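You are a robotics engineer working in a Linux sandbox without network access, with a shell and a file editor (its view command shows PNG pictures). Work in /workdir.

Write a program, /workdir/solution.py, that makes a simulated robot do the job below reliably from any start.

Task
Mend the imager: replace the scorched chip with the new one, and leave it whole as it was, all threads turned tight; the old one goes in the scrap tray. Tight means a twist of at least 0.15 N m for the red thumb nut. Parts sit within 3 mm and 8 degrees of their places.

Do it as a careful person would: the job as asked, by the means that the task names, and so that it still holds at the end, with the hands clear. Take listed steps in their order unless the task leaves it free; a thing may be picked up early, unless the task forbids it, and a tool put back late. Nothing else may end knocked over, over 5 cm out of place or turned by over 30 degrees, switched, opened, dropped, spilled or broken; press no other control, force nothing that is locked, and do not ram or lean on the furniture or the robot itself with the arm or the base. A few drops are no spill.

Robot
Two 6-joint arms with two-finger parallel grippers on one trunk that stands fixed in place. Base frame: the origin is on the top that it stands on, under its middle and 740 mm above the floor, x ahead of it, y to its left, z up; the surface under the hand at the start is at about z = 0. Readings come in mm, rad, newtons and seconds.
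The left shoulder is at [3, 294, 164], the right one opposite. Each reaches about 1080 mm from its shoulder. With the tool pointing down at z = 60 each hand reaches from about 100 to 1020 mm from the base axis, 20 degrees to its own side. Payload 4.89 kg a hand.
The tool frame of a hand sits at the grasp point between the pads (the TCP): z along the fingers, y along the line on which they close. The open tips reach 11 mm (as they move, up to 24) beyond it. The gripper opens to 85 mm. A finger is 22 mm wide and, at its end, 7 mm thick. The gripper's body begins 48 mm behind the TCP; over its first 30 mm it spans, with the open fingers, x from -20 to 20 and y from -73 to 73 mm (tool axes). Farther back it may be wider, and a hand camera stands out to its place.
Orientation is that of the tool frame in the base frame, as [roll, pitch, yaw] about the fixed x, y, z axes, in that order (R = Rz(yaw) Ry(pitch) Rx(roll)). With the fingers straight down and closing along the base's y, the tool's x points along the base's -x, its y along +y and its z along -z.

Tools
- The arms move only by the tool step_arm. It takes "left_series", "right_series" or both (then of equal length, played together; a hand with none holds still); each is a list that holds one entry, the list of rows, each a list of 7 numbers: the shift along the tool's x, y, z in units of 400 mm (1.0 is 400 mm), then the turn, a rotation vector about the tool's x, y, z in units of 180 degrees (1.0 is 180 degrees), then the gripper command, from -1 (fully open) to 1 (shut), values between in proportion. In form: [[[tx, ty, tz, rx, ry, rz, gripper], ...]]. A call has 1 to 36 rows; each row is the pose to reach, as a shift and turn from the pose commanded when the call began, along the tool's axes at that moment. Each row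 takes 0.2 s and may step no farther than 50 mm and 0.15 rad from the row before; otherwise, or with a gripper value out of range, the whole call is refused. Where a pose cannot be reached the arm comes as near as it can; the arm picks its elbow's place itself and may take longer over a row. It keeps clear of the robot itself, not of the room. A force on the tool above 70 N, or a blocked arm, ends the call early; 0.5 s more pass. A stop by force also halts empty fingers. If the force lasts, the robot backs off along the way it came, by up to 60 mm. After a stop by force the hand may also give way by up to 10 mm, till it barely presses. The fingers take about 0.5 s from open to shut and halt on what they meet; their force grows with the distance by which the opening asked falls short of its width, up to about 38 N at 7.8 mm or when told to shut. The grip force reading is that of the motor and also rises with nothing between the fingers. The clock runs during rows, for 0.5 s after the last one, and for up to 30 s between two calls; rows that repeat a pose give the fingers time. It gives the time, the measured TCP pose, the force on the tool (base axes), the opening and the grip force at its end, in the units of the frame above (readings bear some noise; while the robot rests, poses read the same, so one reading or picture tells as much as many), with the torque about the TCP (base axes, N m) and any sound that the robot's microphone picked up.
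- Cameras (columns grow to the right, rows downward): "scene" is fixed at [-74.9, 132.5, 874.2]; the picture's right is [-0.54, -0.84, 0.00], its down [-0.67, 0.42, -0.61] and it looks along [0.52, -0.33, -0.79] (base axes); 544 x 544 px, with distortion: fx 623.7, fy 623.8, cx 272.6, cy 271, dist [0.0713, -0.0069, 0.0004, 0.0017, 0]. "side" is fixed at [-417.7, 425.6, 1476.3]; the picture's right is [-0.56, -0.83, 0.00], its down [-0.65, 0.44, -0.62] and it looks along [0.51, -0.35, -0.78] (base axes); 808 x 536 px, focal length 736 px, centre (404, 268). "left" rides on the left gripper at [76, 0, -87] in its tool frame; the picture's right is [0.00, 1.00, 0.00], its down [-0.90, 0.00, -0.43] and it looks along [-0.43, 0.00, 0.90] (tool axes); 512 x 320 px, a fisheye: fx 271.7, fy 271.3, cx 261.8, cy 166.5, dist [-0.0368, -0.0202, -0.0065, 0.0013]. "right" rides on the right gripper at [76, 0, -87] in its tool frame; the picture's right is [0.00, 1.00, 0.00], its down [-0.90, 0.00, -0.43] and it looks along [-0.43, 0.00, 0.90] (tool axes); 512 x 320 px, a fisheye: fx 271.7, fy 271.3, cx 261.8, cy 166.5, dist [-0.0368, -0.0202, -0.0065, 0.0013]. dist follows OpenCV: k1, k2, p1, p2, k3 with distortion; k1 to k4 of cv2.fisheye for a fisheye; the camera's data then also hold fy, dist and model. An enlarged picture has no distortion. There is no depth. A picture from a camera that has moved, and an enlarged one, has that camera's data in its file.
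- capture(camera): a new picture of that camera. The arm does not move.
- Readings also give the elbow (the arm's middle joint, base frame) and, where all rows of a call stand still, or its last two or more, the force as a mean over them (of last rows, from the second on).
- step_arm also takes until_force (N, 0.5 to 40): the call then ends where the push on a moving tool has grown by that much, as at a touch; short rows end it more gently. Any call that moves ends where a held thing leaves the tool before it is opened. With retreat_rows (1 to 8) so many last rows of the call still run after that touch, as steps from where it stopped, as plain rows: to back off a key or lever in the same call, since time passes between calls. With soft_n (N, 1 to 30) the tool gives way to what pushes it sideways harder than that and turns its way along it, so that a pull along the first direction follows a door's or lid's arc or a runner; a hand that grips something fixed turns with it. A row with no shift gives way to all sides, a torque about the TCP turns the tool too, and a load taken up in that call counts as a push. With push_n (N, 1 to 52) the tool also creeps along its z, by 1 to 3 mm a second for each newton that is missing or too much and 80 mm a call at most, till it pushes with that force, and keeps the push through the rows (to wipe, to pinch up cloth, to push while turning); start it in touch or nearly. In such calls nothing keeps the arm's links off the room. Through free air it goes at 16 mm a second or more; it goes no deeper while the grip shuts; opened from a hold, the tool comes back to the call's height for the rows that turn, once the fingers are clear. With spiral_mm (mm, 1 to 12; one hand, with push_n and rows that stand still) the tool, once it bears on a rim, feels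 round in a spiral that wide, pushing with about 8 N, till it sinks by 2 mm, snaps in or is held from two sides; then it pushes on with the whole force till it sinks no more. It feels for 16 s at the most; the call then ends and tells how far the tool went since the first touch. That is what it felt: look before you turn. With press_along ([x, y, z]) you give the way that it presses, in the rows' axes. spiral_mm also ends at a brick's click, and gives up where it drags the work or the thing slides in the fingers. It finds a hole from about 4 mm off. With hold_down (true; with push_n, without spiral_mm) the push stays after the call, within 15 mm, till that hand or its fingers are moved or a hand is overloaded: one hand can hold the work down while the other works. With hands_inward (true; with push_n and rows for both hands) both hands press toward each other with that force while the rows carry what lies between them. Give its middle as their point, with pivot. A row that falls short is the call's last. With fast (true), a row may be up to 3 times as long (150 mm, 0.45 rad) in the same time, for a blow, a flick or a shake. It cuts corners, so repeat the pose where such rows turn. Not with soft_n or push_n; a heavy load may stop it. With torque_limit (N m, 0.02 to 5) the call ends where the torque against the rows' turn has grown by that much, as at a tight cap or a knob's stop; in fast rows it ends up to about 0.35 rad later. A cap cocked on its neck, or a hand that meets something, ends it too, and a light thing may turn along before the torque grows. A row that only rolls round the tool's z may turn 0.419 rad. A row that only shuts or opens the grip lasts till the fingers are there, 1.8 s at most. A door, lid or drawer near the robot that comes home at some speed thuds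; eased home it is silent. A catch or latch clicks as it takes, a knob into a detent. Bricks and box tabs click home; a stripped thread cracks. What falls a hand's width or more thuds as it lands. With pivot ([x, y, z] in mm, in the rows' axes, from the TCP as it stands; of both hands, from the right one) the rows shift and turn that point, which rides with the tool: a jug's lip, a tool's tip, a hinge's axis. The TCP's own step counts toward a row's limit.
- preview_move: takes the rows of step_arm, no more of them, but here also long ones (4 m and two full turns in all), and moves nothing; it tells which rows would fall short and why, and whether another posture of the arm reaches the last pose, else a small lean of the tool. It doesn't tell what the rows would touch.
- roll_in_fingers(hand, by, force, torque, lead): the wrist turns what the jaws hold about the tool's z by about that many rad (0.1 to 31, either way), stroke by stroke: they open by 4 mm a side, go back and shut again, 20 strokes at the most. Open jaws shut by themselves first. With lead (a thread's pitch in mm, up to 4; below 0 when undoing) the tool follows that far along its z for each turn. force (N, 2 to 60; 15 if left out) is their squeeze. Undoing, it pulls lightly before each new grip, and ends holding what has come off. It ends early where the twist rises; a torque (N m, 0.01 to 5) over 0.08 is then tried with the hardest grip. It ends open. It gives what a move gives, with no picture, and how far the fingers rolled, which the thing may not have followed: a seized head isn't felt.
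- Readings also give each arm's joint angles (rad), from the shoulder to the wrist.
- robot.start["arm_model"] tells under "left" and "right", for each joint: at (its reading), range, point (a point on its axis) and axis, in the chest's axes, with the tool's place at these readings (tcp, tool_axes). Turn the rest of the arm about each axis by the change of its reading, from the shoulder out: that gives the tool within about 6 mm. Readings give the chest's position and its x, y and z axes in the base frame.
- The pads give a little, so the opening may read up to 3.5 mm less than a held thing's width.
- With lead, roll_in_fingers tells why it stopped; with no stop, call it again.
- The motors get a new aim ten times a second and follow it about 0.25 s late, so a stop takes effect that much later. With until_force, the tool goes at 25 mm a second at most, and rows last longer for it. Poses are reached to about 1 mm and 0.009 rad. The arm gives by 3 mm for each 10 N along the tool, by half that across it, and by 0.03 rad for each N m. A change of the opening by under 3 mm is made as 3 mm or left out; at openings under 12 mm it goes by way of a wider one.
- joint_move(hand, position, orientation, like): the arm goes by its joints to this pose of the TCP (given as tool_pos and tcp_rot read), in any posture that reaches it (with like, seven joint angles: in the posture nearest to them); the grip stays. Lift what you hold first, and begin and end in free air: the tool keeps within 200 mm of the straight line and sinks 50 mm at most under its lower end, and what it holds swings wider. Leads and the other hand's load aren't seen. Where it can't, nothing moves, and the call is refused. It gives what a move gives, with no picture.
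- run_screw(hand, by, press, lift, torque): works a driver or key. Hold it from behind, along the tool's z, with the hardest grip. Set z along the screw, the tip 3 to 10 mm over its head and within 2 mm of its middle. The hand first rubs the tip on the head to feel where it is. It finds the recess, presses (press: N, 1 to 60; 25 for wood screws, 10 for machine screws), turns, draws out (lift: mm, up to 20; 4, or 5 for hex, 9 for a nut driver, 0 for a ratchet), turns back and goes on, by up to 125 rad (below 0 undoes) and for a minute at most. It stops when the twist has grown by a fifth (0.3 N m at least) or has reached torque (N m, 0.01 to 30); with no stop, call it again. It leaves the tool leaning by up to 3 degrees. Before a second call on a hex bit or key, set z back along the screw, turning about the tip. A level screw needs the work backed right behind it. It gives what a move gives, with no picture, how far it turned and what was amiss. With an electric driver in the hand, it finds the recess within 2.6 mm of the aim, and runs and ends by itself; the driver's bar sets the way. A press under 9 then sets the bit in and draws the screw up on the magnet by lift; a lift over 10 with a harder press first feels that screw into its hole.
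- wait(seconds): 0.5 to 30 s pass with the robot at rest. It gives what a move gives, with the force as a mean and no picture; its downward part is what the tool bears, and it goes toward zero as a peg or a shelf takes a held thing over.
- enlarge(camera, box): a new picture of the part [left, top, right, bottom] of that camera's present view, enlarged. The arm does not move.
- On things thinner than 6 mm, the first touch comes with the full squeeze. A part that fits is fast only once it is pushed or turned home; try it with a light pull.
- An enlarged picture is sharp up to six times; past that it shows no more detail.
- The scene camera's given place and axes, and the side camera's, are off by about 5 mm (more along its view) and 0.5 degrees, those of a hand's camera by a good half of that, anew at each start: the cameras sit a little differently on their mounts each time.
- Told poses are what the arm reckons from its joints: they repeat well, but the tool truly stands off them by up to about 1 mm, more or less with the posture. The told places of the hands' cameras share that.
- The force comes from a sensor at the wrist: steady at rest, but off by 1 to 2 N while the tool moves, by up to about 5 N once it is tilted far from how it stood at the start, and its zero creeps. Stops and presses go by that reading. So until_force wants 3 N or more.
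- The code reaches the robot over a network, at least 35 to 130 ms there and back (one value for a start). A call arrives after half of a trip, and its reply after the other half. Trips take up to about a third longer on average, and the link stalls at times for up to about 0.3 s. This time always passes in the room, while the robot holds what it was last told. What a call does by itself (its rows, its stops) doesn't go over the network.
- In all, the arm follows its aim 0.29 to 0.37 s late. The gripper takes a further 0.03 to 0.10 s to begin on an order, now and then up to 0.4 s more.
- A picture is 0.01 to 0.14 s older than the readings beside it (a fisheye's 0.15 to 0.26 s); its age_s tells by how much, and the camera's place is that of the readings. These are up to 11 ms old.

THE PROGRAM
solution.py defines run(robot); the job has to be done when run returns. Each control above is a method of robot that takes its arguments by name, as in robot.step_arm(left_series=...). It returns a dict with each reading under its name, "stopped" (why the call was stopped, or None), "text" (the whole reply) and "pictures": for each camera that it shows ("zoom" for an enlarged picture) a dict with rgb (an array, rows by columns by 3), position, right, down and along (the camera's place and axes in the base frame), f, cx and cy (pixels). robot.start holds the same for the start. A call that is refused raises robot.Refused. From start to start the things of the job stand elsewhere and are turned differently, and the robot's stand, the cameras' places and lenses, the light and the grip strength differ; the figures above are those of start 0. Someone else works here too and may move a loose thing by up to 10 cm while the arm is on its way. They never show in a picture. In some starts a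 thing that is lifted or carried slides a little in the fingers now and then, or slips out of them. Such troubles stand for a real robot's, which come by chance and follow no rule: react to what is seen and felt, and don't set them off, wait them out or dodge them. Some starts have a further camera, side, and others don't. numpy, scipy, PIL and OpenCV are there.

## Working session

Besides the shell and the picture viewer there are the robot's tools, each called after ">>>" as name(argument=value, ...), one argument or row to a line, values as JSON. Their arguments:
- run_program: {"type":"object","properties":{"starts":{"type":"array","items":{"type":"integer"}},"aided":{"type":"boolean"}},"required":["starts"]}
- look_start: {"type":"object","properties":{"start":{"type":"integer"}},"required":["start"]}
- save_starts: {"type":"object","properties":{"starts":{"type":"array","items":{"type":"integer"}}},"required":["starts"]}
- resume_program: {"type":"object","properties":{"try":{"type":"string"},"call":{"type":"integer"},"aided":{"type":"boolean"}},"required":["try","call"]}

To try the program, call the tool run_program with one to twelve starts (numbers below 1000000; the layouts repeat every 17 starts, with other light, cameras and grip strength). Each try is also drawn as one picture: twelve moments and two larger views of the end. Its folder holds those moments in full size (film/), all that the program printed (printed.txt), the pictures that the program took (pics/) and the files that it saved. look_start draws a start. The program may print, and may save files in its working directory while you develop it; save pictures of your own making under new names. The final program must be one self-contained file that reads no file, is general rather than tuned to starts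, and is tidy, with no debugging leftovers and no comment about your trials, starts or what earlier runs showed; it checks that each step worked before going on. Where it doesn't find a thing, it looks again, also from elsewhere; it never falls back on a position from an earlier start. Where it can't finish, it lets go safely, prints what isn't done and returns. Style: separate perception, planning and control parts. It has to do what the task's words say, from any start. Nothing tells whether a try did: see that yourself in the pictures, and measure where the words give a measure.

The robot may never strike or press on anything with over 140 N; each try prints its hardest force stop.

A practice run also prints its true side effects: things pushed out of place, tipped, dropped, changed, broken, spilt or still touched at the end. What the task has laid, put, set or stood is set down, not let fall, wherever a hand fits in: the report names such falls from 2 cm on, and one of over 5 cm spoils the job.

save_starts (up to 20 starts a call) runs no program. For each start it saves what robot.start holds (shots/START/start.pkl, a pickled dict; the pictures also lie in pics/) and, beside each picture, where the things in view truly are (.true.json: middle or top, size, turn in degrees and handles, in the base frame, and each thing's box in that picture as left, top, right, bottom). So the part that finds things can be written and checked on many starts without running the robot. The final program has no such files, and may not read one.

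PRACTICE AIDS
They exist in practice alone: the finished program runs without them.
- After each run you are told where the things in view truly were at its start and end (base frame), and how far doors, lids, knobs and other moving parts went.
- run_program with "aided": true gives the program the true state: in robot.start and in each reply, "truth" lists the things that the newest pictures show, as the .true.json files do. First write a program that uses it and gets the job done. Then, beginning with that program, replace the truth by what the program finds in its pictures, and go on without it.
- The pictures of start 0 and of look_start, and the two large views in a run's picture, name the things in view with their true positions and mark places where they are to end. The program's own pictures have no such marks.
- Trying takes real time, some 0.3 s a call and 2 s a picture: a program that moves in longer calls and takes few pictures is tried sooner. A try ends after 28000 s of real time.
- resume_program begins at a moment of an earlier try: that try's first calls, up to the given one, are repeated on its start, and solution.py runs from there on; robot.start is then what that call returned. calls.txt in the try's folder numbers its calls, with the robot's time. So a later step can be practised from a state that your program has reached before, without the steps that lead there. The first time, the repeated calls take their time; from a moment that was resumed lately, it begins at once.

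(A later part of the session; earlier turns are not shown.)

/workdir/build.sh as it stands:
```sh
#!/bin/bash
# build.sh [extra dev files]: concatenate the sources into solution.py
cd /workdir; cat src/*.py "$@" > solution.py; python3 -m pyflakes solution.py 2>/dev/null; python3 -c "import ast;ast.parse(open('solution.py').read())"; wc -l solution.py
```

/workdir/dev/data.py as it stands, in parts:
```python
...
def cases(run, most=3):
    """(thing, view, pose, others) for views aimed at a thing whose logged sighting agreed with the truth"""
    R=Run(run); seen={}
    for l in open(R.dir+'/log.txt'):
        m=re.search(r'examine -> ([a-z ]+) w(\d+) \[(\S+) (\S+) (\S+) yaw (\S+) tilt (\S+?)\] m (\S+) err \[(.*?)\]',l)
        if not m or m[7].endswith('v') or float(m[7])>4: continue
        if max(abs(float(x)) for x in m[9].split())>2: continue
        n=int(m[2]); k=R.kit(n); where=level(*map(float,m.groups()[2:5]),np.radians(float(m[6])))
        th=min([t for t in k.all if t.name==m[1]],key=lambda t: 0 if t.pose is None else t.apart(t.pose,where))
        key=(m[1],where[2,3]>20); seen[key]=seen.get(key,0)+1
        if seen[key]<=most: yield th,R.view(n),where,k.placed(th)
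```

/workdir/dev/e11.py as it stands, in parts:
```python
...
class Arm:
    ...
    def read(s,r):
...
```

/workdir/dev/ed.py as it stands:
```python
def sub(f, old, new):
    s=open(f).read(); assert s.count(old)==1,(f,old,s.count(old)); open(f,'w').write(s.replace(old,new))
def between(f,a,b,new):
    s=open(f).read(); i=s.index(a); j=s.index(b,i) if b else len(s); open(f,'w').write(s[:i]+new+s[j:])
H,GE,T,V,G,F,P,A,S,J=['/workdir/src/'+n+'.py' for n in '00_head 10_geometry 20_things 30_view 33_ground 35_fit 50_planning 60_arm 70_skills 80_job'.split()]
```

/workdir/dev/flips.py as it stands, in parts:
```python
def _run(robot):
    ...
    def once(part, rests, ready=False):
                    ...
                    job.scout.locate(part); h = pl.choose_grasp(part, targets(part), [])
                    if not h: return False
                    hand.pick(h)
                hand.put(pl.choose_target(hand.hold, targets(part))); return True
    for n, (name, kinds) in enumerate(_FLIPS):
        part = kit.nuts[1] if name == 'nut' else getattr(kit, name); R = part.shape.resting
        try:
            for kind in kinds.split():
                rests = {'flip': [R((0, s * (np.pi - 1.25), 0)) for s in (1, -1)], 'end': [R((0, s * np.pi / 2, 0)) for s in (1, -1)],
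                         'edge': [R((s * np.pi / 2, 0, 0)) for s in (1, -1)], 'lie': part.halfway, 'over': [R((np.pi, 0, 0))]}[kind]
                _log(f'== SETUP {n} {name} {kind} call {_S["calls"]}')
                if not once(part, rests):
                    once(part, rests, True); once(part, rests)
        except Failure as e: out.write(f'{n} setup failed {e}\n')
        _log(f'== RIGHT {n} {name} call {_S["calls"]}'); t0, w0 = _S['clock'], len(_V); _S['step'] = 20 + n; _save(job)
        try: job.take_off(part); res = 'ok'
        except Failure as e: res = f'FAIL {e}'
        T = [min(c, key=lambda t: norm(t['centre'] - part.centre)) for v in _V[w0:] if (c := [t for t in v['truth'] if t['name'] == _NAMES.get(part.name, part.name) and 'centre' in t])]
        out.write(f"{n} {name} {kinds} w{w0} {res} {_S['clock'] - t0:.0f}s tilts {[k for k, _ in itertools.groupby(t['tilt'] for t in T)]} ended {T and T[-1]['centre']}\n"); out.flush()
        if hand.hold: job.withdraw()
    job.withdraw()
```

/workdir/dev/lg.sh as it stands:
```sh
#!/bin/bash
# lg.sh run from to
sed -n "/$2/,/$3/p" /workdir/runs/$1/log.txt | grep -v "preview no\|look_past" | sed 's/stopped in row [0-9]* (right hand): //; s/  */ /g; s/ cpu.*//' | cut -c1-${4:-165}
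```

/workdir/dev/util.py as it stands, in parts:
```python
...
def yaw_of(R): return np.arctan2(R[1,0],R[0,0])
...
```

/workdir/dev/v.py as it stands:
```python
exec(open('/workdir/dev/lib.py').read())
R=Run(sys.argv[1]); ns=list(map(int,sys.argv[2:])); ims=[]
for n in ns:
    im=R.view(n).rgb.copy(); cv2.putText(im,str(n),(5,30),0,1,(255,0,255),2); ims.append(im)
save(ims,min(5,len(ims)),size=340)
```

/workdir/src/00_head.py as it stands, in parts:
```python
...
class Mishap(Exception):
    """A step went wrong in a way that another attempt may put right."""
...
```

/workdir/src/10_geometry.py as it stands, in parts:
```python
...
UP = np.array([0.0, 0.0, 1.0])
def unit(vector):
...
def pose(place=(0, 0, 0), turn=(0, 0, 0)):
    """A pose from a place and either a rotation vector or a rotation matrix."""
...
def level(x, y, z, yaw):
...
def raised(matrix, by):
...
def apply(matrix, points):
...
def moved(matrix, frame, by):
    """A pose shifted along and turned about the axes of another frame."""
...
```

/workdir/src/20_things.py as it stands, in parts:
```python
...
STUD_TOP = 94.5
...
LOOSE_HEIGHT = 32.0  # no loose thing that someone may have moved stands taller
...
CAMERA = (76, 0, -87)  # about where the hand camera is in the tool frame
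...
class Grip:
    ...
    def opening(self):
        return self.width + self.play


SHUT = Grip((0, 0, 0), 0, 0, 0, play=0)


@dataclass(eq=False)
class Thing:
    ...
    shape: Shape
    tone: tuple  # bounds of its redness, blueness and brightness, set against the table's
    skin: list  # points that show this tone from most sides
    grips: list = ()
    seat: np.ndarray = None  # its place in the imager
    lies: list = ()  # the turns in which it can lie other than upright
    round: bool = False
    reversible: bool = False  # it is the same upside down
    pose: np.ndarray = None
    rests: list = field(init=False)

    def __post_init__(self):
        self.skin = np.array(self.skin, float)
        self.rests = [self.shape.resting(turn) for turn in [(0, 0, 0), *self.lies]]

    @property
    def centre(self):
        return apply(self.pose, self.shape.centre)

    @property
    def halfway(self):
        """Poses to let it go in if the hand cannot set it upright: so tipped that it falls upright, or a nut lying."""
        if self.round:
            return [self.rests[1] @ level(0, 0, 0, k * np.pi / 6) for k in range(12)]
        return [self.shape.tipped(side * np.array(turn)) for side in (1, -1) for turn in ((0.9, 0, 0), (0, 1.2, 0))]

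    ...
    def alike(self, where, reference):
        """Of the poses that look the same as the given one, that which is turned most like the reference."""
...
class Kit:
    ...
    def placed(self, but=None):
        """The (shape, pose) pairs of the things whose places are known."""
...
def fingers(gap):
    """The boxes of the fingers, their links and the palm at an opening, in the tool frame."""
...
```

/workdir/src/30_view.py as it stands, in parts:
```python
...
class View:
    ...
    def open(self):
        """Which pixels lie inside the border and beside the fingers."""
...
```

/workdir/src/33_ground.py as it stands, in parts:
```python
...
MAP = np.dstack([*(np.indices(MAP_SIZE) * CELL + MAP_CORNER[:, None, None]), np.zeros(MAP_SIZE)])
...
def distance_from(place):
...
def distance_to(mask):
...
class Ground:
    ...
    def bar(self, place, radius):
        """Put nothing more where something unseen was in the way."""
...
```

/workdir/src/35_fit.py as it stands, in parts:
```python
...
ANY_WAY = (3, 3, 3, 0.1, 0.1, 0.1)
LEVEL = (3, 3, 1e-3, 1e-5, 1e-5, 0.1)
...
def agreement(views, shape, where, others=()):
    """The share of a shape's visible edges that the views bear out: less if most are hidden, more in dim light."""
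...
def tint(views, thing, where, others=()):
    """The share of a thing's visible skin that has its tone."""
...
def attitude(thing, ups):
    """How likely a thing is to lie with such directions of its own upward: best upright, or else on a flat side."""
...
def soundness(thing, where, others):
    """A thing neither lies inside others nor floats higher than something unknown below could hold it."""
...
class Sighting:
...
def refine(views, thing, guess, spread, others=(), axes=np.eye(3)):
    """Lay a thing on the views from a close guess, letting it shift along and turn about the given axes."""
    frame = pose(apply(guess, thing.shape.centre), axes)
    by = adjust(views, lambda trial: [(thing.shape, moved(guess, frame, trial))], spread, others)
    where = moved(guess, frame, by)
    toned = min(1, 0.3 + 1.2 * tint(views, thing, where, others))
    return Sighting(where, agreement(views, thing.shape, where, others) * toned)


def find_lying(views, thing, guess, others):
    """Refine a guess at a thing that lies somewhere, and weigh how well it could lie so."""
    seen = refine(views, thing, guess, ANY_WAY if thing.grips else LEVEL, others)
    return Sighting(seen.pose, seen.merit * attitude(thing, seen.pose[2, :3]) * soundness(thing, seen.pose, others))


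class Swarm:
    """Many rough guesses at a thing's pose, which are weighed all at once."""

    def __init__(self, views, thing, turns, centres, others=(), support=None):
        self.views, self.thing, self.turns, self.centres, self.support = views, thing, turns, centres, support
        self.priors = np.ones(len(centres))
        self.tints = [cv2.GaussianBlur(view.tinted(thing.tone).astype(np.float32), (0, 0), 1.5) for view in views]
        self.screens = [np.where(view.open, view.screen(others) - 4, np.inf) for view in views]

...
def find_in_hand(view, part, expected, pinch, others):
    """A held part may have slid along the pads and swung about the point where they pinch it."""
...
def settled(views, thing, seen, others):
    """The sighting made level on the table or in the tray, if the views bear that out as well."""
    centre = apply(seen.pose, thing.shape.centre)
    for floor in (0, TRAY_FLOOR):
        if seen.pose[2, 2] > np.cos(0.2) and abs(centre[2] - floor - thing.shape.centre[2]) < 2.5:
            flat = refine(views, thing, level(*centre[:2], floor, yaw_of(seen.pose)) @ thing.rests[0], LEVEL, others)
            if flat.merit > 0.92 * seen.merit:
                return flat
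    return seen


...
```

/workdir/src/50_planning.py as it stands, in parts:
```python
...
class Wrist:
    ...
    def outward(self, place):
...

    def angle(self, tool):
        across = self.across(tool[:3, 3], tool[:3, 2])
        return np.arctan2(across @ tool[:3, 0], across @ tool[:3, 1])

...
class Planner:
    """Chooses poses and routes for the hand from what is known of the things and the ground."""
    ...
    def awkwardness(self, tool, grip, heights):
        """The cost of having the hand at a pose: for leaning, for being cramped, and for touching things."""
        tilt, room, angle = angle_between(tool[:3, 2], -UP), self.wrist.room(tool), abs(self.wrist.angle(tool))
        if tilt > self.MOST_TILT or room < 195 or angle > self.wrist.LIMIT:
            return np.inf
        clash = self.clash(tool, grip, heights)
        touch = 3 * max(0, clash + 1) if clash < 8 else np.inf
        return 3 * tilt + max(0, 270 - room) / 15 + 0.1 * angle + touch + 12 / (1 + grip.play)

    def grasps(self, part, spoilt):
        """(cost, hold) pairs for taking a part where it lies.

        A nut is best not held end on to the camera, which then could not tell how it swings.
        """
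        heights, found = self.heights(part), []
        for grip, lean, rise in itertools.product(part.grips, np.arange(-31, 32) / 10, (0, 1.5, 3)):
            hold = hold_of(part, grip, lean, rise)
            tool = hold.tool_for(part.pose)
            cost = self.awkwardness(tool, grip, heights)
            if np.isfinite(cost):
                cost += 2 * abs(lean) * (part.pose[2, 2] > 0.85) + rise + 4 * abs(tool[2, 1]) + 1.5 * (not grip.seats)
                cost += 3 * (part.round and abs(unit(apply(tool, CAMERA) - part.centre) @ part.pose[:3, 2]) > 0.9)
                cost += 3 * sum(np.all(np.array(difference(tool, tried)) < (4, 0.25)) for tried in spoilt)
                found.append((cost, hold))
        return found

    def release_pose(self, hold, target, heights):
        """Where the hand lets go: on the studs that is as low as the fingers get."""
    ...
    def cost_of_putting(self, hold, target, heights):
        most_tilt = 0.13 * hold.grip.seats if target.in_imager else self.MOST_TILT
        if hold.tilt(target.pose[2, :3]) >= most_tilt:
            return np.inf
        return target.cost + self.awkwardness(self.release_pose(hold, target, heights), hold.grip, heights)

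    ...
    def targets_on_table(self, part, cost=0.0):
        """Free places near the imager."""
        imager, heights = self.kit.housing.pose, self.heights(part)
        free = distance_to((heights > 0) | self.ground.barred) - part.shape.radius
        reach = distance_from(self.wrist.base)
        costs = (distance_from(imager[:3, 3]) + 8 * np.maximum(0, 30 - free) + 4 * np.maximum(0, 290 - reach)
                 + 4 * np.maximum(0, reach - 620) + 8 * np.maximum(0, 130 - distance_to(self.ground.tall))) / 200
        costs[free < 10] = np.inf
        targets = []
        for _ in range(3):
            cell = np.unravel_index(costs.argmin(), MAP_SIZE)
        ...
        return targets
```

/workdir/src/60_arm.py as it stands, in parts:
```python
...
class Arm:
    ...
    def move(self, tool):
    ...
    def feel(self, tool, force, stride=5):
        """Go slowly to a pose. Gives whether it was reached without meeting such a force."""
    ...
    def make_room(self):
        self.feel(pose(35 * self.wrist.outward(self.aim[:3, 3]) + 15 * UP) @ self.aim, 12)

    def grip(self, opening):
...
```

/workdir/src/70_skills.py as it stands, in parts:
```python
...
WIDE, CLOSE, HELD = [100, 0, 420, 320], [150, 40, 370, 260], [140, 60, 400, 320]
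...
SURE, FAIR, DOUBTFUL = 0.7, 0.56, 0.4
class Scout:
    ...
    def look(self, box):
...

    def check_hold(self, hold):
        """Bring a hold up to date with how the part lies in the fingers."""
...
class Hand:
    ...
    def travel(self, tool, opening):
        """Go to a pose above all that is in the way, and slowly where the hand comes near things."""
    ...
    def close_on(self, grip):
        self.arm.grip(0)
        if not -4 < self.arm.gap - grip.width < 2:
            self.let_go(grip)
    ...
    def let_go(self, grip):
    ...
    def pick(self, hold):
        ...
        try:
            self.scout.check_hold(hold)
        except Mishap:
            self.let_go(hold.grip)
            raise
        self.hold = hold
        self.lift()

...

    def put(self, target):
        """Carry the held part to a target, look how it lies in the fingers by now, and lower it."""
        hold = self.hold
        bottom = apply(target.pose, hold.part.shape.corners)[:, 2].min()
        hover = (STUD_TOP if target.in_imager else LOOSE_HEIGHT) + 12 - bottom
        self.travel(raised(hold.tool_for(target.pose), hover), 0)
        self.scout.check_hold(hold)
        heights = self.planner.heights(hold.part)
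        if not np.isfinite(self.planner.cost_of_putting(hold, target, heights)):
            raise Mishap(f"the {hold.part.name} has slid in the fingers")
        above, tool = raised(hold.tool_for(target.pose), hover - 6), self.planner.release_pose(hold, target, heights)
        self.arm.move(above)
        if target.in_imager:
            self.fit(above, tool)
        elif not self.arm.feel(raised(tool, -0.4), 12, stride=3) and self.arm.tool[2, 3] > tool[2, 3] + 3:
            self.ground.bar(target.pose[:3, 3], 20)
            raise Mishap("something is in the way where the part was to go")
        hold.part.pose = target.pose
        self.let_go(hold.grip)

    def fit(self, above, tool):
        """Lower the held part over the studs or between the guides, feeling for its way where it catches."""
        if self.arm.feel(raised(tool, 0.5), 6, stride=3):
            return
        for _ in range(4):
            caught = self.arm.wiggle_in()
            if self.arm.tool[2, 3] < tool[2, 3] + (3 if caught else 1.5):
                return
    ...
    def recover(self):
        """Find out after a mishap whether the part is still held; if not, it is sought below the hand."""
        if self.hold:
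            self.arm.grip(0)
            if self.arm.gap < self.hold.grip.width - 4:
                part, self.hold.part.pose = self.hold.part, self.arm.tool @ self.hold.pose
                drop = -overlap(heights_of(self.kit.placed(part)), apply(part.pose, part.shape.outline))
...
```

```bash
cd /workdir; cat > /tmp/e.py <<'EOF'
exec(open('/workdir/dev/ed.py').read())
sub(T,'(0, 1.2, 0))]','(0, 1.33, 0))]')
sub(F,'''    where = moved(guess, frame, by)
    toned = min(1, 0.3 + 1.2 * tint(views, thing, where, others))
    return Sighting(where, agreement(views, thing.shape, where, others) * toned)
''','''    where = moved(guess, frame, by)
    return Sighting(where, agreement(views, thing.shape, where, others))
''')
between(F,'def find_lying(','class Swarm','''def find_lying(views, thing, guess, others, spread=ANY_WAY):
    """Refine a guess at a thing that lies somewhere, and weigh its tone and how well it could lie so."""
    seen = refine(views, thing, guess, spread if thing.grips else LEVEL, others)
    seen.merit *= min(1, 0.3 + 1.2 * tint(views, thing, seen.pose, others))
    seen.merit *= attitude(thing, seen.pose[2, :3]) * soundness(thing, seen.pose, others)
    return seen


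''')
sub(F,'''            flat = refine(views, thing, level(*centre[:2], floor, yaw_of(seen.pose)) @ thing.rests[0], LEVEL, others)
''','''            guess = level(*centre[:2], floor, yaw_of(seen.pose)) @ thing.rests[0]
            flat = find_lying(views, thing, guess, others, LEVEL)
''')
sub(P,'''    def angle(self, tool):''','''    def behind(self, tool):
        """Whether the hand has passed the trunk on its way round the arm's base, so that the trunk is in its way back."""
        return any(x < 20 and y > -260 for x, y, _ in apply(tool, [(0, 0, 0), -self.length * UP]))

    def angle(self, tool):''')
sub(P,'''    pose: np.ndarray

    def tool_for''','''    pose: np.ndarray
    mishaps: int = 0

    @property
    def seats(self):
        """Whether it is still worth trying to fit the part as it is held."""
        return self.grip.seats and self.mishaps < 3

    def tool_for''')
sub(P,'''        return 3 * tilt + max(0, 270 - room) / 15 + 0.1 * angle + touch + 12 / (1 + grip.play)
''','''        cramp = max(0, 270 - room) / 15 + 30 * self.wrist.behind(tool)
        return 3 * tilt + 0.1 * angle + cramp + touch + 12 / (1 + grip.play)
''')
sub(P,'''        A nut is best not held end on to the camera, which then could not tell how it swings.
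''','''        It is best not held end on to the camera, which then could not tell how it slides and swings.
''')
sub(P,'''                cost += 3 * (part.round and abs(unit(apply(tool, CAMERA) - part.centre) @ part.pose[:3, 2]) > 0.9)
''','''                sight = np.abs(unit(apply(tool, CAMERA) - part.centre) @ part.pose[:3, :3])
                cost += 3 * (sight[2] > 0.9) if part.round else 10 * (sight[0] > 0.9)
''')
sub(P,'0.13 * hold.grip.seats if','0.13 * hold.seats if')
sub(P,'''        costs = (distance_from(imager[:3, 3]) + 8 * np.maximum(0, 30 - free) + 4 * np.maximum(0, 290 - reach)
                 + 4 * np.maximum(0, reach - 620) + 8 * np.maximum(0, 130 - distance_to(self.ground.tall))) / 200
''','''        wants = [8 * (30 - free), 8 * (130 - distance_to(self.ground.tall)), 8 * (110 - MAP[..., 0]),
                 4 * (290 - reach), 4 * (reach - 620)]
        costs = (distance_from(imager[:3, 3]) + np.maximum(wants, 0).sum(0)) / 200
''')
sub(A,'''        self.feel(pose(35 * self.wrist.outward(self.aim[:3, 3]) + 15 * UP) @ self.aim, 12)
''','''        away = (90, 0, 0) if self.wrist.behind(self.aim) else 35 * self.wrist.outward(self.aim[:3, 3])
        self.feel(pose(away + 15 * UP) @ self.aim, 12)
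''')
between(S,'    def put(self','    def fit(self','''    def put(self, target):
        """Carry the held part to a target, look how it lies in the fingers by now, and lower it.

        After a mishap, feel alone has to do for setting it on the table, where it can be taken anew.
        """
        hold, by_feel = self.hold, self.hold.mishaps and not target.in_imager
        bottom = apply(target.pose, hold.part.shape.corners)[:, 2].min()
        hover = (STUD_TOP if target.in_imager else LOOSE_HEIGHT) + 12 - bottom
        self.travel(raised(hold.tool_for(target.pose), hover), 0)
        if not self.scout.sees_held(hold) and not by_feel:
            raise Mishap("the part does not lie in the fingers as it should")
        heights = self.planner.heights(hold.part)
        if not np.isfinite(self.planner.cost_of_putting(hold, target, heights)):
            raise Mishap("the part has slid in the fingers")
        above, tool = raised(hold.tool_for(target.pose), hover - 6), self.planner.release_pose(hold, target, heights)
        self.arm.move(above)
        if target.in_imager:
            self.fit(above, tool)
        else:
            self.arm.feel(raised(tool, -0.4), 12, stride=3)
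            if self.arm.tool[2, 3] > tool[2, 3] + 3 and not by_feel:
                self.ground.bar(target.pose[:3, 3], 20)
                raise Mishap("something is in the way where the part was to go")
        hold.part.pose = target.pose
        self.let_go(hold.grip)

''')
sub(S,'''        try:
            self.scout.check_hold(hold)
        except Mishap:
            self.let_go(hold.grip)
            raise
''','''        if not self.scout.sees_held(hold):
            self.let_go(hold.grip)
            raise Mishap("the part is not between the fingers as it should be")
''')
between(S,'    def check_hold','# ----','''    def sees_held(self, hold):
        """Whether the part is made out between the fingers. If so, the hold is brought up to date."""
        tool = self.arm.tool
        seen = find_in_hand(self.look(HELD), hold.part, tool @ hold.pose, hold.grip.pinch, self.kit.placed(hold.part))
        if seen.merit > DOUBTFUL:
            hold.pose = inv(tool) @ hold.part.alike(seen.pose, tool @ hold.pose)
        return seen.merit > DOUBTFUL


''')
sub(S,'''        if self.hold:
            self.arm.grip(0)
''','''        if self.hold:
            self.hold.mishaps += 1
            self.arm.grip(0)
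''')
EOF
python3 /tmp/e.py; grep -n "check_hold" src/* dev/*.py; sed -i "s/np.pi - 1.25/np.pi - 1.3/" dev/flips.py; cat > /tmp/extra.py <<'EOF'
_FROM=('034_start6',8)
_FLIPS=[('new_chip','end flip'),('cooler','end flip'),('board','flip'),('nut','lie over'),('plate','end edge'),('frame','end edge'),('new_chip','edge')]
EOF
./build.sh dev/wrap.py dev/flips.py /tmp/extra.py
```

```text
1960 solution.py
```

>>> resume_program(
  try="034_start6",
  call=283,
  aided=true,
)

```text
start 6: the program ran to its end; ended at 1467 s after 580 calls; force stops 0; side effects: none; picture: runs/040_start6/film.png
truly, at the start (base frame, mm): new chip middle [250.0, -391.0, 11.0], turned 85.0 degrees; chip driver board middle [242.0, -112.0, 76.0], turned -45.0 degrees; backing plate middle [242.0, -112.0, 76.0], turned -45.0 degrees; finned chip cooler middle [242.0, -112.0, 90.0], turned -45.0 degrees; red thumb nut middle [216.0, -86.0, 101.0], turned -45.0 degrees; red thumb nut middle [268.0, -138.0, 101.0], turned -45.0 degrees; scorched chip middle [242.0, -112.0, 57.0], turned -45.0 degrees; scrap tray top [449.0, -237.0, 4.0], turned -45.0 degrees; imager leaflet middle [478.0, 73.0, 133.0], turned -52.0 degrees; scrap tray middle [449.0, -237.0, 13.0], turned -45.0 degrees
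truly, at the end (base frame, mm): new chip middle [324.0, -213.0, 5.0], turned -15.0 degrees; contact frame middle [455.0, -396.0, 4.0], turned -45.0 degrees; chip driver board middle [347.0, -461.0, 7.0], turned -106.0 degrees; backing plate middle [314.0, -287.0, 4.0], turned -45.0 degrees; finned chip cooler middle [170.0, 52.0, 10.0], turned -106.0 degrees; red thumb nut middle [230.0, 28.0, 16.0], turned -68.0 degrees; red thumb nut middle [122.0, -135.0, 16.0], turned 5.0 degrees; scorched chip middle [450.0, -237.0, 9.0], turned 15.0 degrees; scrap tray top [449.0, -237.0, 4.0], turned -45.0 degrees; scrap tray middle [449.0, -237.0, 13.0], turned -45.0 degrees; chip carrier middle [226.0, -351.0, 6.0], turned -48.0 degrees; imager leaflet middle [478.0, 73.0, 133.0], turned -52.0 degrees
setup: the part slipped out of the fingers; trying again
driver board: the arm could not reach a pose; trying again
driver board: the arm could not reach a pose; trying again
setup: the backing plate cannot be put down as it is held; trying again
setup: the backing plate cannot be put down as it is held; trying again
setup: the backing plate cannot be put down as it is held; trying again
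setup: the backing plate cannot be put down as it is held; trying again
setup: the backing plate cannot be put down as it is held; trying again
setup: the backing plate cannot be put down as it is held; trying again
setup: the backing plate cannot be put down as it is held; trying again
setup: the backing plate cannot be put down as it is held; trying again
setup: the backing plate cannot be put down as it is held; trying again
setup: the contact frame cannot be put down as it is held; trying again
setup: the contact frame cannot be put down as it is held; trying again
setup: the contact frame cannot be put down as it is held; trying again
setup: the contact frame cannot be put down as it is held; trying again
setup: the contact frame cannot be put down as it is held; trying again
setup: the contact frame cannot be put down as it is held; trying again
setup: the contact frame cannot be put down as it is held; trying again
setup: the contact frame cannot be put down as it is held; trying again
setup: the contact frame cannot be put down as it is held; trying again
setup: something is in the way where the part was to go; trying again
setup: the new chip cannot be put down as it is held; trying again
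setup: the new chip cannot be put down as it is held; trying again
```

```bash
cd /workdir; cat runs/040_start6/drops.txt
```

```text
0 new_chip end flip w8 ok 9s tilts [0] ended [361.0, -195.0, 5.0]
1 cooler end flip w45 ok 64s tilts [180, 77, 0] ended [170.0, 52.0, 10.0]
2 board flip w58 ok 93s tilts [180, 76, 0] ended [347.0, -461.0, 7.0]
3 nut lie over w80 ok 2s tilts [0] ended [230.0, 28.0, 16.0]
4 plate end edge w89 ok 57s tilts [76, 87, 86, 51, 0] ended [314.0, -287.0, 4.0]
5 frame end edge w105 ok 35s tilts [76, 0] ended [455.0, -396.0, 4.0]
6 new_chip edge w121 ok 21s tilts [6, 0] ended [324.0, -213.0, 5.0]
```

```bash
cd /workdir; f(){ dev/lg.sh 040_start6 "$1" "$2" 150 | grep -v "reach_round *$\|close_on *$\|search ->\|pick *$\|put *$" | sed 's/examine -> //; s/choose_//; s/find_in_hand/hand/'; }; f "SETUP 0" "SETUP 1"; f "RIGHT 2" "RIGHT 4" | awk '!/cannot be put/ || !s++'; f "SETUP 6" END
```

```text
 0.0 == SETUP 0 new_chip end call 0
 528.2 new chip w1 [249.2 -390.3 5.8 yaw 85 tilt 13.5] m 0.90 err [ 0. -0.1 -0.5] T yaw 85.0 tilt 13 
 528.2 grasp -> (0, 0, 6) play 16 clash -4.6 turn 3.1 tool [254.6 -385.5 33.9 yaw -86 tilt 38.1v] q7 -1.3 
 539.8 hand -> w2 m 0.87 d [ 1.5 -0. -0.5] [ 0.002 -0.02 -0.002] err [ 0.4 -0.5 1.6] T yaw 85.0 tilt 13 
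 542.8 target -> [179.4 3.4 20.7 yaw 45 tilt 90.0] False tool [161.1 -14.9 31.2 yaw -135 tilt 43.0v] 
 548.1 hand -> w3 m 0.89 d [-2. 0.1 2.1] [ 0.002 0.017 -0.001] err [ 1.1 0.1 -0.7] T yaw 53.0 tilt 89 
 556.4 == SETUP 0 new_chip flip call 20
 565.4 new chip w5 [172.2 -4.5 21.1 yaw 25 tilt 89.8] m 0.79 err [ 0.7 -0.1 0.1] T yaw 44.0 tilt 90 
 565.4 grasp -> (0, 0, 6) play 16 clash -18.1 turn 3.1 tool [176.4 -0.3 42.3 yaw -135 tilt 1.9v] q7 0.2 
 576.8 hand -> w6 m 0.82 d [ 0.7 0.2 -1.8] [-0.001 0.014 0.001] err [-0.8 -0.5 2. ] T yaw 41.0 tilt 90 
 579.9 target -> [346.7 -180.7 22.5 yaw 135 tilt 74.5v] False tool [354.7 -189.0 39.5 yaw 135 tilt 13.0v] 
 583.8 hand -> w7 m 0.67 d [-0.6 0.1 0.9] [0.004 0.003 0.002] err [-0.1 0.1 1.6] T yaw -46.0 tilt 75 
 589.0 # 37 STOP the force on the tool changed by as mu [354.9, -189.2, 42.0] gap 32.1 F [0.4, 0.6, 0.1] 
 591.9 == RIGHT 0 new_chip call 39
 598.0 new chip w9 [361.1 -195.5 0.0 yaw 134 tilt 0.0] m 0.89 err [ 0.1 -0.5 -0.1] T yaw -45.0 tilt 0 
 600.6 new chip w10 [361.1 -195.8 0.0 yaw 135 tilt 0.0] m 0.87 err [ 0.1 -0.8 -0.1] T yaw -45.0 tilt 0 
 600.6 == SETUP 1 cooler end call 48
 950.6 == RIGHT 2 board call 229
 959.5 driver board w59 [359.5 -421.6 13.3 yaw 87 tilt 0.5v] m 0.72 
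 967.5 driver board w61 [359.3 -421.8 13.3 yaw -93 tilt 1.1v] m 0.71 
 967.5 grasp -> (0, 0, 7) play 16 clash -0.9 turn 3.1 tool [358.6 -433.8 21.2 yaw 89 tilt 59.9v] q7 0.3 
 988.6 hand -> w62 m 0.52 d [-0.6 -0. 0.2] [ 0.001 -0.004 0.006] err [-0.1 -0.3 -0.4] T yaw 87.0 tilt 180 
 996.9 target -> [361.1 -491.2 54.4 yaw -75 tilt 76.2] False tool [358.1 -480.5 63.9 yaw 106 tilt 43.9v] 
1002.0 hand -> w63 m 0.60 d [-0.3 0.1 0.6] [0.002 0.004 0.004] err [-0.1 -0.6 -0. ] T yaw -76.0 tilt 76 
1007.0 # 253 STOP [357.9, -480.0, 67.5] gap 56.0 F [0.3, 2.6, -1.2] 
1007.0 put !! the arm could not reach a pose
1010.9 target -> [361.1 -491.2 54.4 yaw -75 tilt 76.2] False tool [357.8 -479.9 64.0 yaw 106 tilt 44.1v] 
1013.0 hand -> w64 m 0.59 d [-0.1 0. 0. ] [0.001 0.001 0.003] err [ 0.3 -0.8 -0.5] T yaw -76.0 tilt 76 
1017.8 # 260 STOP [357.9, -479.9, 69.9] gap 56.0 F [0.1, 3.1, -1.6] 
1017.8 put !! the arm could not reach a pose
1021.7 target -> [339.0 -491.2 54.4 yaw -105 tilt 76.2] False tool [341.8 -479.7 63.9 yaw 76 tilt 44.2v] 
1024.2 hand -> w65 m 0.59 d [0.3 0.1 0.2] [0.003 0.002 0.001] err [-0.3 -1.2 0.4] T yaw -106.0 tilt 76 
1040.7 driver board w67 [347.0 -460.8 0.0 yaw 74 tilt 0.0] m 0.93 err [ 0. 0.2 -0.5] T yaw -106.0 tilt 0 
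1043.9 driver board w68 [347.3 -460.8 0.0 yaw 74 tilt 0.0] m 0.94 err [ 0.3 0.2 -0.5] T yaw -106.0 tilt 0 
1043.9 == SETUP 3 nut lie call 279
1047.5 thumb nut w69 [318.0 -227.8 -0.0 yaw -165 tilt 0.0] m 0.85 err [ 0. 0.2 -0. ] T yaw -25.0 tilt 0 
1047.5 grasp -> (0, 0, 27) play 16 clash -1.4 turn 1.6 tool [321.9 -242.0 45.0 yaw -75 tilt 57.3v] q7 -2.6 
1061.0 hand -> w70 m 0.79 d [-0.2 0.1 0.3] [ 0.001 0.019 -0.002] err [-0.2 -0.2 -0.1] T yaw -24.0 tilt 1 
1064.3 target -> [292.8 -232.1 7.3 yaw 105 tilt 80.2] False tool [332.8 -221.4 30.2 yaw -165 tilt 21.8v] 
1069.0 hand -> w71 m 0.79 d [ 0.5 -0. -0.3] [ 0. 0.004 -0.001] err [-0.8 -0.2 0.7] T yaw -83.0 tilt 79 
1077.2 == SETUP 3 nut over call 296
1083.4 thumb nut w73 [293.4 -234.4 6.8 yaw 94 tilt 80.9] m 0.70 err [-0.1 0. -0.7] T yaw -82.0 tilt 80 
1083.4 grasp -> None 
1095.5 thumb nut w76 [293.5 -234.4 7.2 yaw 104 tilt 80.7] m 0.74 err [-0.1 0. -0.2] T yaw -82.0 tilt 80 
1095.5 grasp -> (0, 0, 27) play 16 clash -5.4 turn 1.6 tool [329.5 -226.6 30.5 yaw -167 tilt 46.3v] q7 -0.0 
1111.6 hand -> w77 m 0.82 d [ 0.4 0.1 -0.4] [ 0.003 0.013 -0.002] err [ 0.2 -0.4 0.9] T yaw -81.0 tilt 81 
1116.8 target -> [230.0 28.0 0.0 yaw 135 tilt 0.0] False tool [218.4 16.1 39.8 yaw -135 tilt 35.1v] 
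1122.3 hand -> w78 m 0.82 d [-0.1 -0.1 1. ] [ 0.002 -0.005 -0.001] err [-0.8 -0.2 0.4] T yaw -68.0 tilt 1 
1133.0 thumb nut w79 [230.7 28.2 -0.0 yaw 135 tilt 0.0] m 0.84 err [ 0.7 0.2 -0. ] T yaw -68.0 tilt 0 
1133.0 grasp -> None 
1133.0 == RIGHT 3 nut call 330
1135.1 thumb nut w80 [230.8 28.4 -0.0 yaw 135 tilt 0.0] m 0.86 err [ 0.8 0.4 -0. ] T yaw -68.0 tilt 0 
1135.1 == SETUP 4 plate end call 333
1144.8 backing plate w82 [338.4 -314.4 -0.0 yaw -45 tilt 0.0] m 0.76 err [ 0.4 -0.4 -0. ] T yaw -45.0 tilt 0 
1144.8 grasp -> (0, 0, 5) play 16 clash -2.0 turn 0.0 tool [339.7 -315.8 28.5 yaw -45 tilt 28.6v] q7 -2.7 
1154.1 hand -> w83 m 0.91 d [-0.3 0.1 0.4] [ 0.001 -0.006 0.002] err [-0.4 -0.1 -0.5] T yaw -45.0 tilt 0 
1157.4 target -> [318.8 -286.8 45.0 yaw -45 tilt 90.0] False tool [298.5 -266.5 47.3 yaw -45 tilt 61.7v] 
1162.1 hand -> w84 m 0.86 d [-0.1 -0. 0.7] [0.002 0. 0.002] err [ 0.3 -0.8 -1.3] T yaw -113.0 tilt 90 
1170.3 == SETUP 4 plate edge call 354
1184.7 backing plate w87 [318.4 -286.6 45.2 yaw 152 tilt 89.9v] m 0.64 err [0.6 0.2 0.2] T yaw 135.0 tilt 90 
1184.7 grasp -> (0, -9, 4.0) play 16 clash -41.2 turn 3.1 tool [323.1 -276.4 68.4 yaw 45 tilt 27.0v] q7 2.7 
1195.8 hand -> w88 m 0.73 d [11. 0.1 11.2] [ 0.002 -0.369 0.001] err [ 3.3 3.6 -10.7] T yaw 55.0 tilt 90 
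1199.4 target !! the backing plate cannot be put down as it is held
1210.1 == RIGHT 4 plate call 379
1375.0 == SETUP 6 new_chip edge call 488
1378.4 new chip w113 [361.1 -195.8 -0.0 yaw -45 tilt 0.0] m 0.91 err [ 0.1 -0.8 -0.2] T yaw -45.0 tilt 0 
1378.4 grasp -> None 
1380.3 new chip w114 [361.1 -195.7 0.0 yaw -45 tilt 0.0] m 0.92 err [ 0.1 -0.7 -0.1] T yaw -45.0 tilt 0 
1380.3 grasp -> (0, 0, 6) play 16 clash -3.0 turn 3.1 tool [361.1 -195.7 26.8 yaw 135 tilt 0.0v] q7 1.1 
1389.0 hand -> w115 m 0.89 d [ 0.5 0.1 -0.8] [ 0.001 -0.003 0.002] err [-0.3 0.1 0.5] T yaw -45.0 tilt 0 
1392.1 target -> [324.0 -214.0 0.0 yaw -15 tilt 0.0] False tool [324.5 -214.3 26.0 yaw 165 tilt 0.2v] 
1394.2 hand -> w116 m 0.86 d [-0.5 -0. 0.7] [ 0. -0.017 -0.005] err [ 0.3 -0.2 -0.6] T yaw -15.0 tilt 0 
1408.4 new chip w118 [324.3 -214.3 -0.0 yaw -15 tilt 0.0] m 0.89 err [ 0.3 -0.3 -0.2] T yaw -15.0 tilt 0 
1408.4 grasp -> (0, 0, 6) play 16 clash -3.0 turn 1.6 tool [324.6 -213.1 28.1 yaw 75 tilt 28.6v] q7 2.4 
1426.7 hand -> w119 m 0.90 d [-1. 0.3 1.8] [-0.002 0.009 -0.001] err [-0.7 -1.9 -0.6] T yaw -15.0 tilt 0 
1430.2 target -> [212.6 -234.6 15.7 yaw 45 tilt 90.0] False tool [233.0 -255.4 18.8 yaw 135 tilt 60.9v] 
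1434.6 hand -> w120 m 0.91 d [ 1.5 -0.3 -1.8] [-0. 0.015 -0.001] err [0.3 0. 0.4] T yaw 45.0 tilt 90 
1439.8 # 560 STOP the force on the tool changed by as mu [232.8, -254.7, 20.6] gap 42.0 F [-0.3, -2.2, -0.5] 
1439.8 put !! something is in the way where the part was to go
1440.9 target !! the new chip cannot be put down as it is held
1442.1 target !! the new chip cannot be put down as it is held
1443.4 == RIGHT 6 new_chip call 565
1443.4 target -> [324.0 -214.0 0.0 yaw -15 tilt 0.0] False tool [324.3 -212.8 28.3 yaw 75 tilt 30.0v] 
1449.6 hand -> w121 m 0.92 d [-1.8 -0. 2.5] [ 0. -0.094 0.001] err [ 0.2 -0.5 -0.7] T yaw -15.0 tilt 6 
1464.5 new chip w123 [324.2 -213.1 0.0 yaw -15 tilt 0.0] m 0.90 err [ 0.2 -0.1 -0.1] T yaw -15.0 tilt 0 
1466.7 END 92.818373289
```

```bash
cd /workdir; cat > /tmp/e.py <<'EOF'
exec(open('/workdir/dev/ed.py').read())
sub(S,'''        """Whether the part is made out between the fingers. If so, the hold is brought up to date."""
        tool = self.arm.tool
''','''        """Whether the part is made out between the fingers. If so, the hold is brought up to date.

        A part that is held by its faces is edge on to the camera, so the opening has to tell.
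        """
        if hold.grip.roll:
            return hold.grip.fits(self.arm.gap)
        tool = self.arm.tool
''')
sub(T,'''        return self.width + self.play
''','''        return self.width + self.play

    def fits(self, gap):
        """Whether fingers that have shut to this opening hold the part, and nothing else with it."""
        return -4 < gap - self.width < 2
''')
sub(S,'if not -4 < self.arm.gap - grip.width < 2:','if not grip.fits(self.arm.gap):')
D='/workdir/dev/flips.py'
sub(D,'''                if not once(part, rests):
                    once(part, rests, True); once(part, rests)
''','''                if kind in ('over', 'edge'): pl.MOST_TILT = 1.4; rests = [raised(r, 3) for r in rests]
                if not once(part, rests):
                    once(part, rests, True); once(part, rests)
                pl.MOST_TILT = Planner.MOST_TILT
''')
EOF
python3 /tmp/e.py; cat > /tmp/extra.py <<'EOF'
_FROM=('034_start6',8)
_FLIPS=[('new_chip','flip'),('nut','lie over'),('frame','end edge'),('cooler','end edge'),('new_chip','end edge'),('plate','end edge'),('new_chip','flip')]
EOF
./build.sh dev/wrap.py dev/flips.py /tmp/extra.py
```

```text
1971 solution.py
```

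>>> resume_program(
  try="034_start6",
  call=283,
  aided=true,
)

```text
start 6: the program ran to its end; ended at 1486 s after 534 calls; force stops 0; side effects: none; picture: runs/041_start6/film.png
truly, at the start (base frame, mm): new chip middle [250.0, -391.0, 11.0], turned 85.0 degrees; chip driver board middle [242.0, -112.0, 76.0], turned -45.0 degrees; backing plate middle [242.0, -112.0, 76.0], turned -45.0 degrees; finned chip cooler middle [242.0, -112.0, 90.0], turned -45.0 degrees; red thumb nut middle [216.0, -86.0, 101.0], turned -45.0 degrees; red thumb nut middle [268.0, -138.0, 101.0], turned -45.0 degrees; scorched chip middle [242.0, -112.0, 57.0], turned -45.0 degrees; scrap tray top [449.0, -237.0, 4.0], turned -45.0 degrees; imager leaflet middle [478.0, 73.0, 133.0], turned -52.0 degrees; scrap tray middle [449.0, -237.0, 13.0], turned -45.0 degrees
truly, at the end (base frame, mm): new chip middle [174.0, 4.0, 5.0], turned -40.0 degrees; contact frame middle [457.0, -392.0, 4.0], turned -45.0 degrees; chip driver board middle [352.0, -448.0, 7.0], turned -45.0 degrees; backing plate middle [308.0, -274.0, 4.0], turned 105.0 degrees; finned chip cooler middle [175.0, 96.0, 10.0], turned -44.0 degrees; red thumb nut middle [379.0, -154.0, 16.0], turned -158.0 degrees; red thumb nut middle [122.0, -135.0, 16.0], turned 5.0 degrees; scorched chip middle [450.0, -237.0, 9.0], turned 15.0 degrees; scrap tray top [449.0, -237.0, 4.0], turned -45.0 degrees; imager leaflet middle [478.0, 73.0, 133.0], turned -52.0 degrees; chip carrier middle [227.0, -350.0, 6.0], turned -47.0 degrees; scrap tray middle [449.0, -237.0, 13.0], turned -45.0 degrees
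setup: the part slipped out of the fingers; trying again
setup: the fingers did not close on the part; trying again
setup: the hand met something on its way down; trying again
setup: the hand met something on its way down; trying again
setup: the hand met something on its way down; trying again
```

```bash
cd /workdir; cat runs/041_start6/drops.txt
```

```text
0 new_chip flip w4 ok 12s tilts [180] ended [164.0, -11.0, 5.0]
1 nut lie over w18 ok 2s tilts [0] ended [379.0, -154.0, 16.0]
2 frame end edge w24 ok 65s tilts [90, 0] ended [457.0, -392.0, 4.0]
3 cooler end edge w48 ok 93s tilts [] ended []
4 new_chip end edge w75 ok 57s tilts [180, 74, 0] ended [178.0, 12.0, 5.0]
5 plate end edge w107 ok 7s tilts [0] ended [308.0, -274.0, 4.0]
6 new_chip flip w113 ok 49s tilts [90, 74, 0] ended [174.0, 4.0, 5.0]
```

```bash
cd /workdir; cat > dev/f.sh <<'EOF'
#!/bin/bash
/workdir/dev/lg.sh "$1" "$2" "$3" ${4:-150} | grep -v "reach_round *$\|close_on *$\|search ->\|pick *$\|put *$" | sed 's/examine -> //; s/choose_//; s/find_in_hand/hand/'
EOF
chmod +x dev/f.sh; dev/lg.sh 041_start6 "RIGHT 0" "SETUP 1"; dev/f.sh 041_start6 "RIGHT 2" "SETUP 3"; dev/f.sh 041_start6 "RIGHT 3" "SETUP 5"; python3 dev/v.py 041_start6 4 5 6 24 48 49 75 76 113 114
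```

```text
 560.5 == RIGHT 0 new_chip call 21
 569.5 search -> new chip w[4, 5] [164.5 -11.1 -0.0 yaw 45 tilt 3.4] 0.75 
 569.5 examine -> new chip w5 [164.6 -11.5 0.0 yaw 45 tilt 0.0] m 0.74 err [ 0.6 -0.5 -0.1] T yaw -135.0 tilt 180 
 572.2 examine -> new chip w6 [164.6 -11.4 0.0 yaw 45 tilt 0.0] m 0.77 err [ 0.6 -0.4 -0.1] T yaw -135.0 tilt 180 
 572.2 == SETUP 1 nut lie call 30
 724.6 == RIGHT 2 frame call 117
 733.4 contact frame w25 [450.2 -397.7 17.7 yaw 105 tilt 89.7] m 0.77 err [ 0.1 0.4 -0.3] T yaw -75.0 tilt 90 
 747.6 grasp -> (0, -13, 4.0) play 16 clash -26.6 turn 3.1 tool [453.9 -396.7 51.6 yaw 105 tilt 0.4v] q7 1.0 
 759.9 target -> [458.8 -391.2 14.1 yaw -45 tilt 51.6] False tool [446.1 -403.8 43.2 yaw 135 tilt 38.4v] 
 778.1 contact frame w30 [457.6 -391.9 -0.0 yaw -45 tilt 0.0] m 0.87 err [ 0.6 0.1 -0. ] T yaw -45.0 tilt 0 
 789.5 == SETUP 3 cooler end call 158
 878.9 == RIGHT 3 cooler call 207
 886.7 cooler w49 [187.1 21.4 19.7 yaw -109 tilt 0.9v] m 0.75 
 886.7 grasp -> (0, 0, 12) play 16 clash 0.7 turn 3.1 tool [184.6 14.1 28.9 yaw -110 tilt 42.1v] q7 -0.3 
 886.7 drag -> [186.9 21.4 38.3 yaw -123 tilt 0.0v] [229.5 69.2 33.7 yaw -123 tilt 0.0v] 
 895.5 # 217 STOP the force on the tool changed by as muc [186.6, 21.4, 43.7] gap 0.0 F [-0.1, 0.7, 0.5] 
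 900.4 # 218 STOP [228.9, 69.0, 43.6] gap 0.0 F [-3.1, -1.7, 8.6] 
 916.0 cooler w52 [228.6 68.2 19.6 yaw 71 tilt 0.5v] m 0.73
 922.4 grasp -> (0, 0, 12) play 16 clash -0.7 turn 0.0 tool [226.1 60.8 25.8 yaw 70 tilt 42.4v] q7 2.8 
 939.8 hand -> w54 m 0.65 d [0.6 0.2 2. ] [-0.007 -0.009 0.008] 
 943.1 target -> [153.2 116.8 44.7 yaw -45 tilt 76.2] False tool [159.8 110.3 52.5 yaw -44 tilt 60.8v] 
 951.0 hand -> w55 m 0.48 d [-0.2 -0.2 0.4] [ 0.002 0.024 -0.004] 
 967.9 cooler w57 [174.7 95.5 -0.0 yaw 135 tilt 0.0] m 0.83 
 971.6 cooler w58 [174.7 95.4 -0.0 yaw 136 tilt 0.0] m 0.86 
 971.6 == SETUP 4 new_chip end call 255
 986.8 new chip w61 [160.8 -23.3 0.0 yaw -128 tilt 0.0] m 0.75 
 986.8 grasp -> (0, 0, 6) play 16 clash -3.0 turn 3.1 tool [159.8 -24.7 29.2 yaw -128 tilt 28.6v] q7 0.1 
1001.8 hand -> w62 m 0.71 d [ 0.8 0.1 -1.4] [ 0. -0.011 0.001] err [-1.4 -1. 0.4] T yaw -128.0 tilt 180 
1004.7 # 271 STOP the held thing left the tool; the comm [159.9, -24.6, 68.5] gap 0.0 F [-0.1, 0.0, -0.4] 
1004.7 pick !! the part slipped out of the fingers
1013.8 new chip w64 [162.5 -21.7 0.0 yaw 44 tilt 0.0] m 0.76 err [ 0.5 -0.7 -0.1] T yaw -136.0 tilt 180 
1013.8 grasp -> (0, 0, 6) play 16 clash -3.0 turn 3.1 tool [161.2 -22.9 29.2 yaw -136 tilt 28.6v] q7 0.3 
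1026.7 hand -> w65 m 0.72 d [-15.5 -0. 7.8] [ 0.002 0.42 -0.002] err [11.9 11.6 1.1] T yaw -136.0 tilt 180 
1030.1 target -> [316.6 -220.6 20.7 yaw -45 tilt 90.0] False tool [329.9 -233.9 47.3 yaw 135 tilt 37.3v] 
1035.4 hand -> w66 m 0.66 d [0.2 0. 0. ] [-0.003 0.002 0.004] err [ 6.5 -5.8 -12.4] T yaw 134.0 tilt 116 
1043.6 == SETUP 4 new_chip edge call 293
1050.6 new chip w68 [301.0 -207.4 9.8 yaw 134 tilt 4.7v] m 0.75 
1057.8 new chip w70 [301.0 -207.3 9.1 yaw 134 tilt 3.3v] m 0.73 
1057.8 grasp -> None 
1065.6 new chip w72 [301.0 -207.3 9.2 yaw 134 tilt 2.9v] m 0.73 
1065.6 grasp -> None 
1072.9 new chip w74 [301.1 -207.4 9.4 yaw 134 tilt 2.9v] m 0.74 
1072.9 grasp -> None 
1072.9 == RIGHT 4 new_chip call 331
1081.0 new chip w76 [301.0 -207.3 9.8 yaw 134 tilt 2.8v] m 0.73 
1081.0 grasp -> (0, 0, 6) play 16 clash -1.3 turn 3.1 tool [309.8 -217.2 24.8 yaw 138 tilt 55.5v] q7 0.3 
1095.0 hand -> w77 m 0.87 d [-0.3 -0.4 0.8] [-0.004 0.007 0.004] err [-0.3 -0.1 -0.8] T yaw 134.0 tilt 180 
1098.3 target -> [187.1 19.2 20.1 yaw 45 tilt 76.2] False tool [173.5 6.1 29.0 yaw -135 tilt 50.2v] 
1105.5 hand -> w78 m 0.82 d [ 0.9 0.3 -0.7] [-0.002 -0.009 0.004] err [-0.1 -0.5 0.4] T yaw 45.0 tilt 74 
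1122.7 new chip w80 [178.1 11.2 0.0 yaw 43 tilt 0.0] m 0.95 err [ 0.1 -0.8 -0.1] T yaw 43.0 tilt 0 
1129.7 new chip w82 [177.9 11.1 0.0 yaw 43 tilt 0.0] m 0.92 err [-0.1 -0.9 -0.1] T yaw 43.0 tilt 0 
1129.7 == SETUP 5 plate end call 364
```

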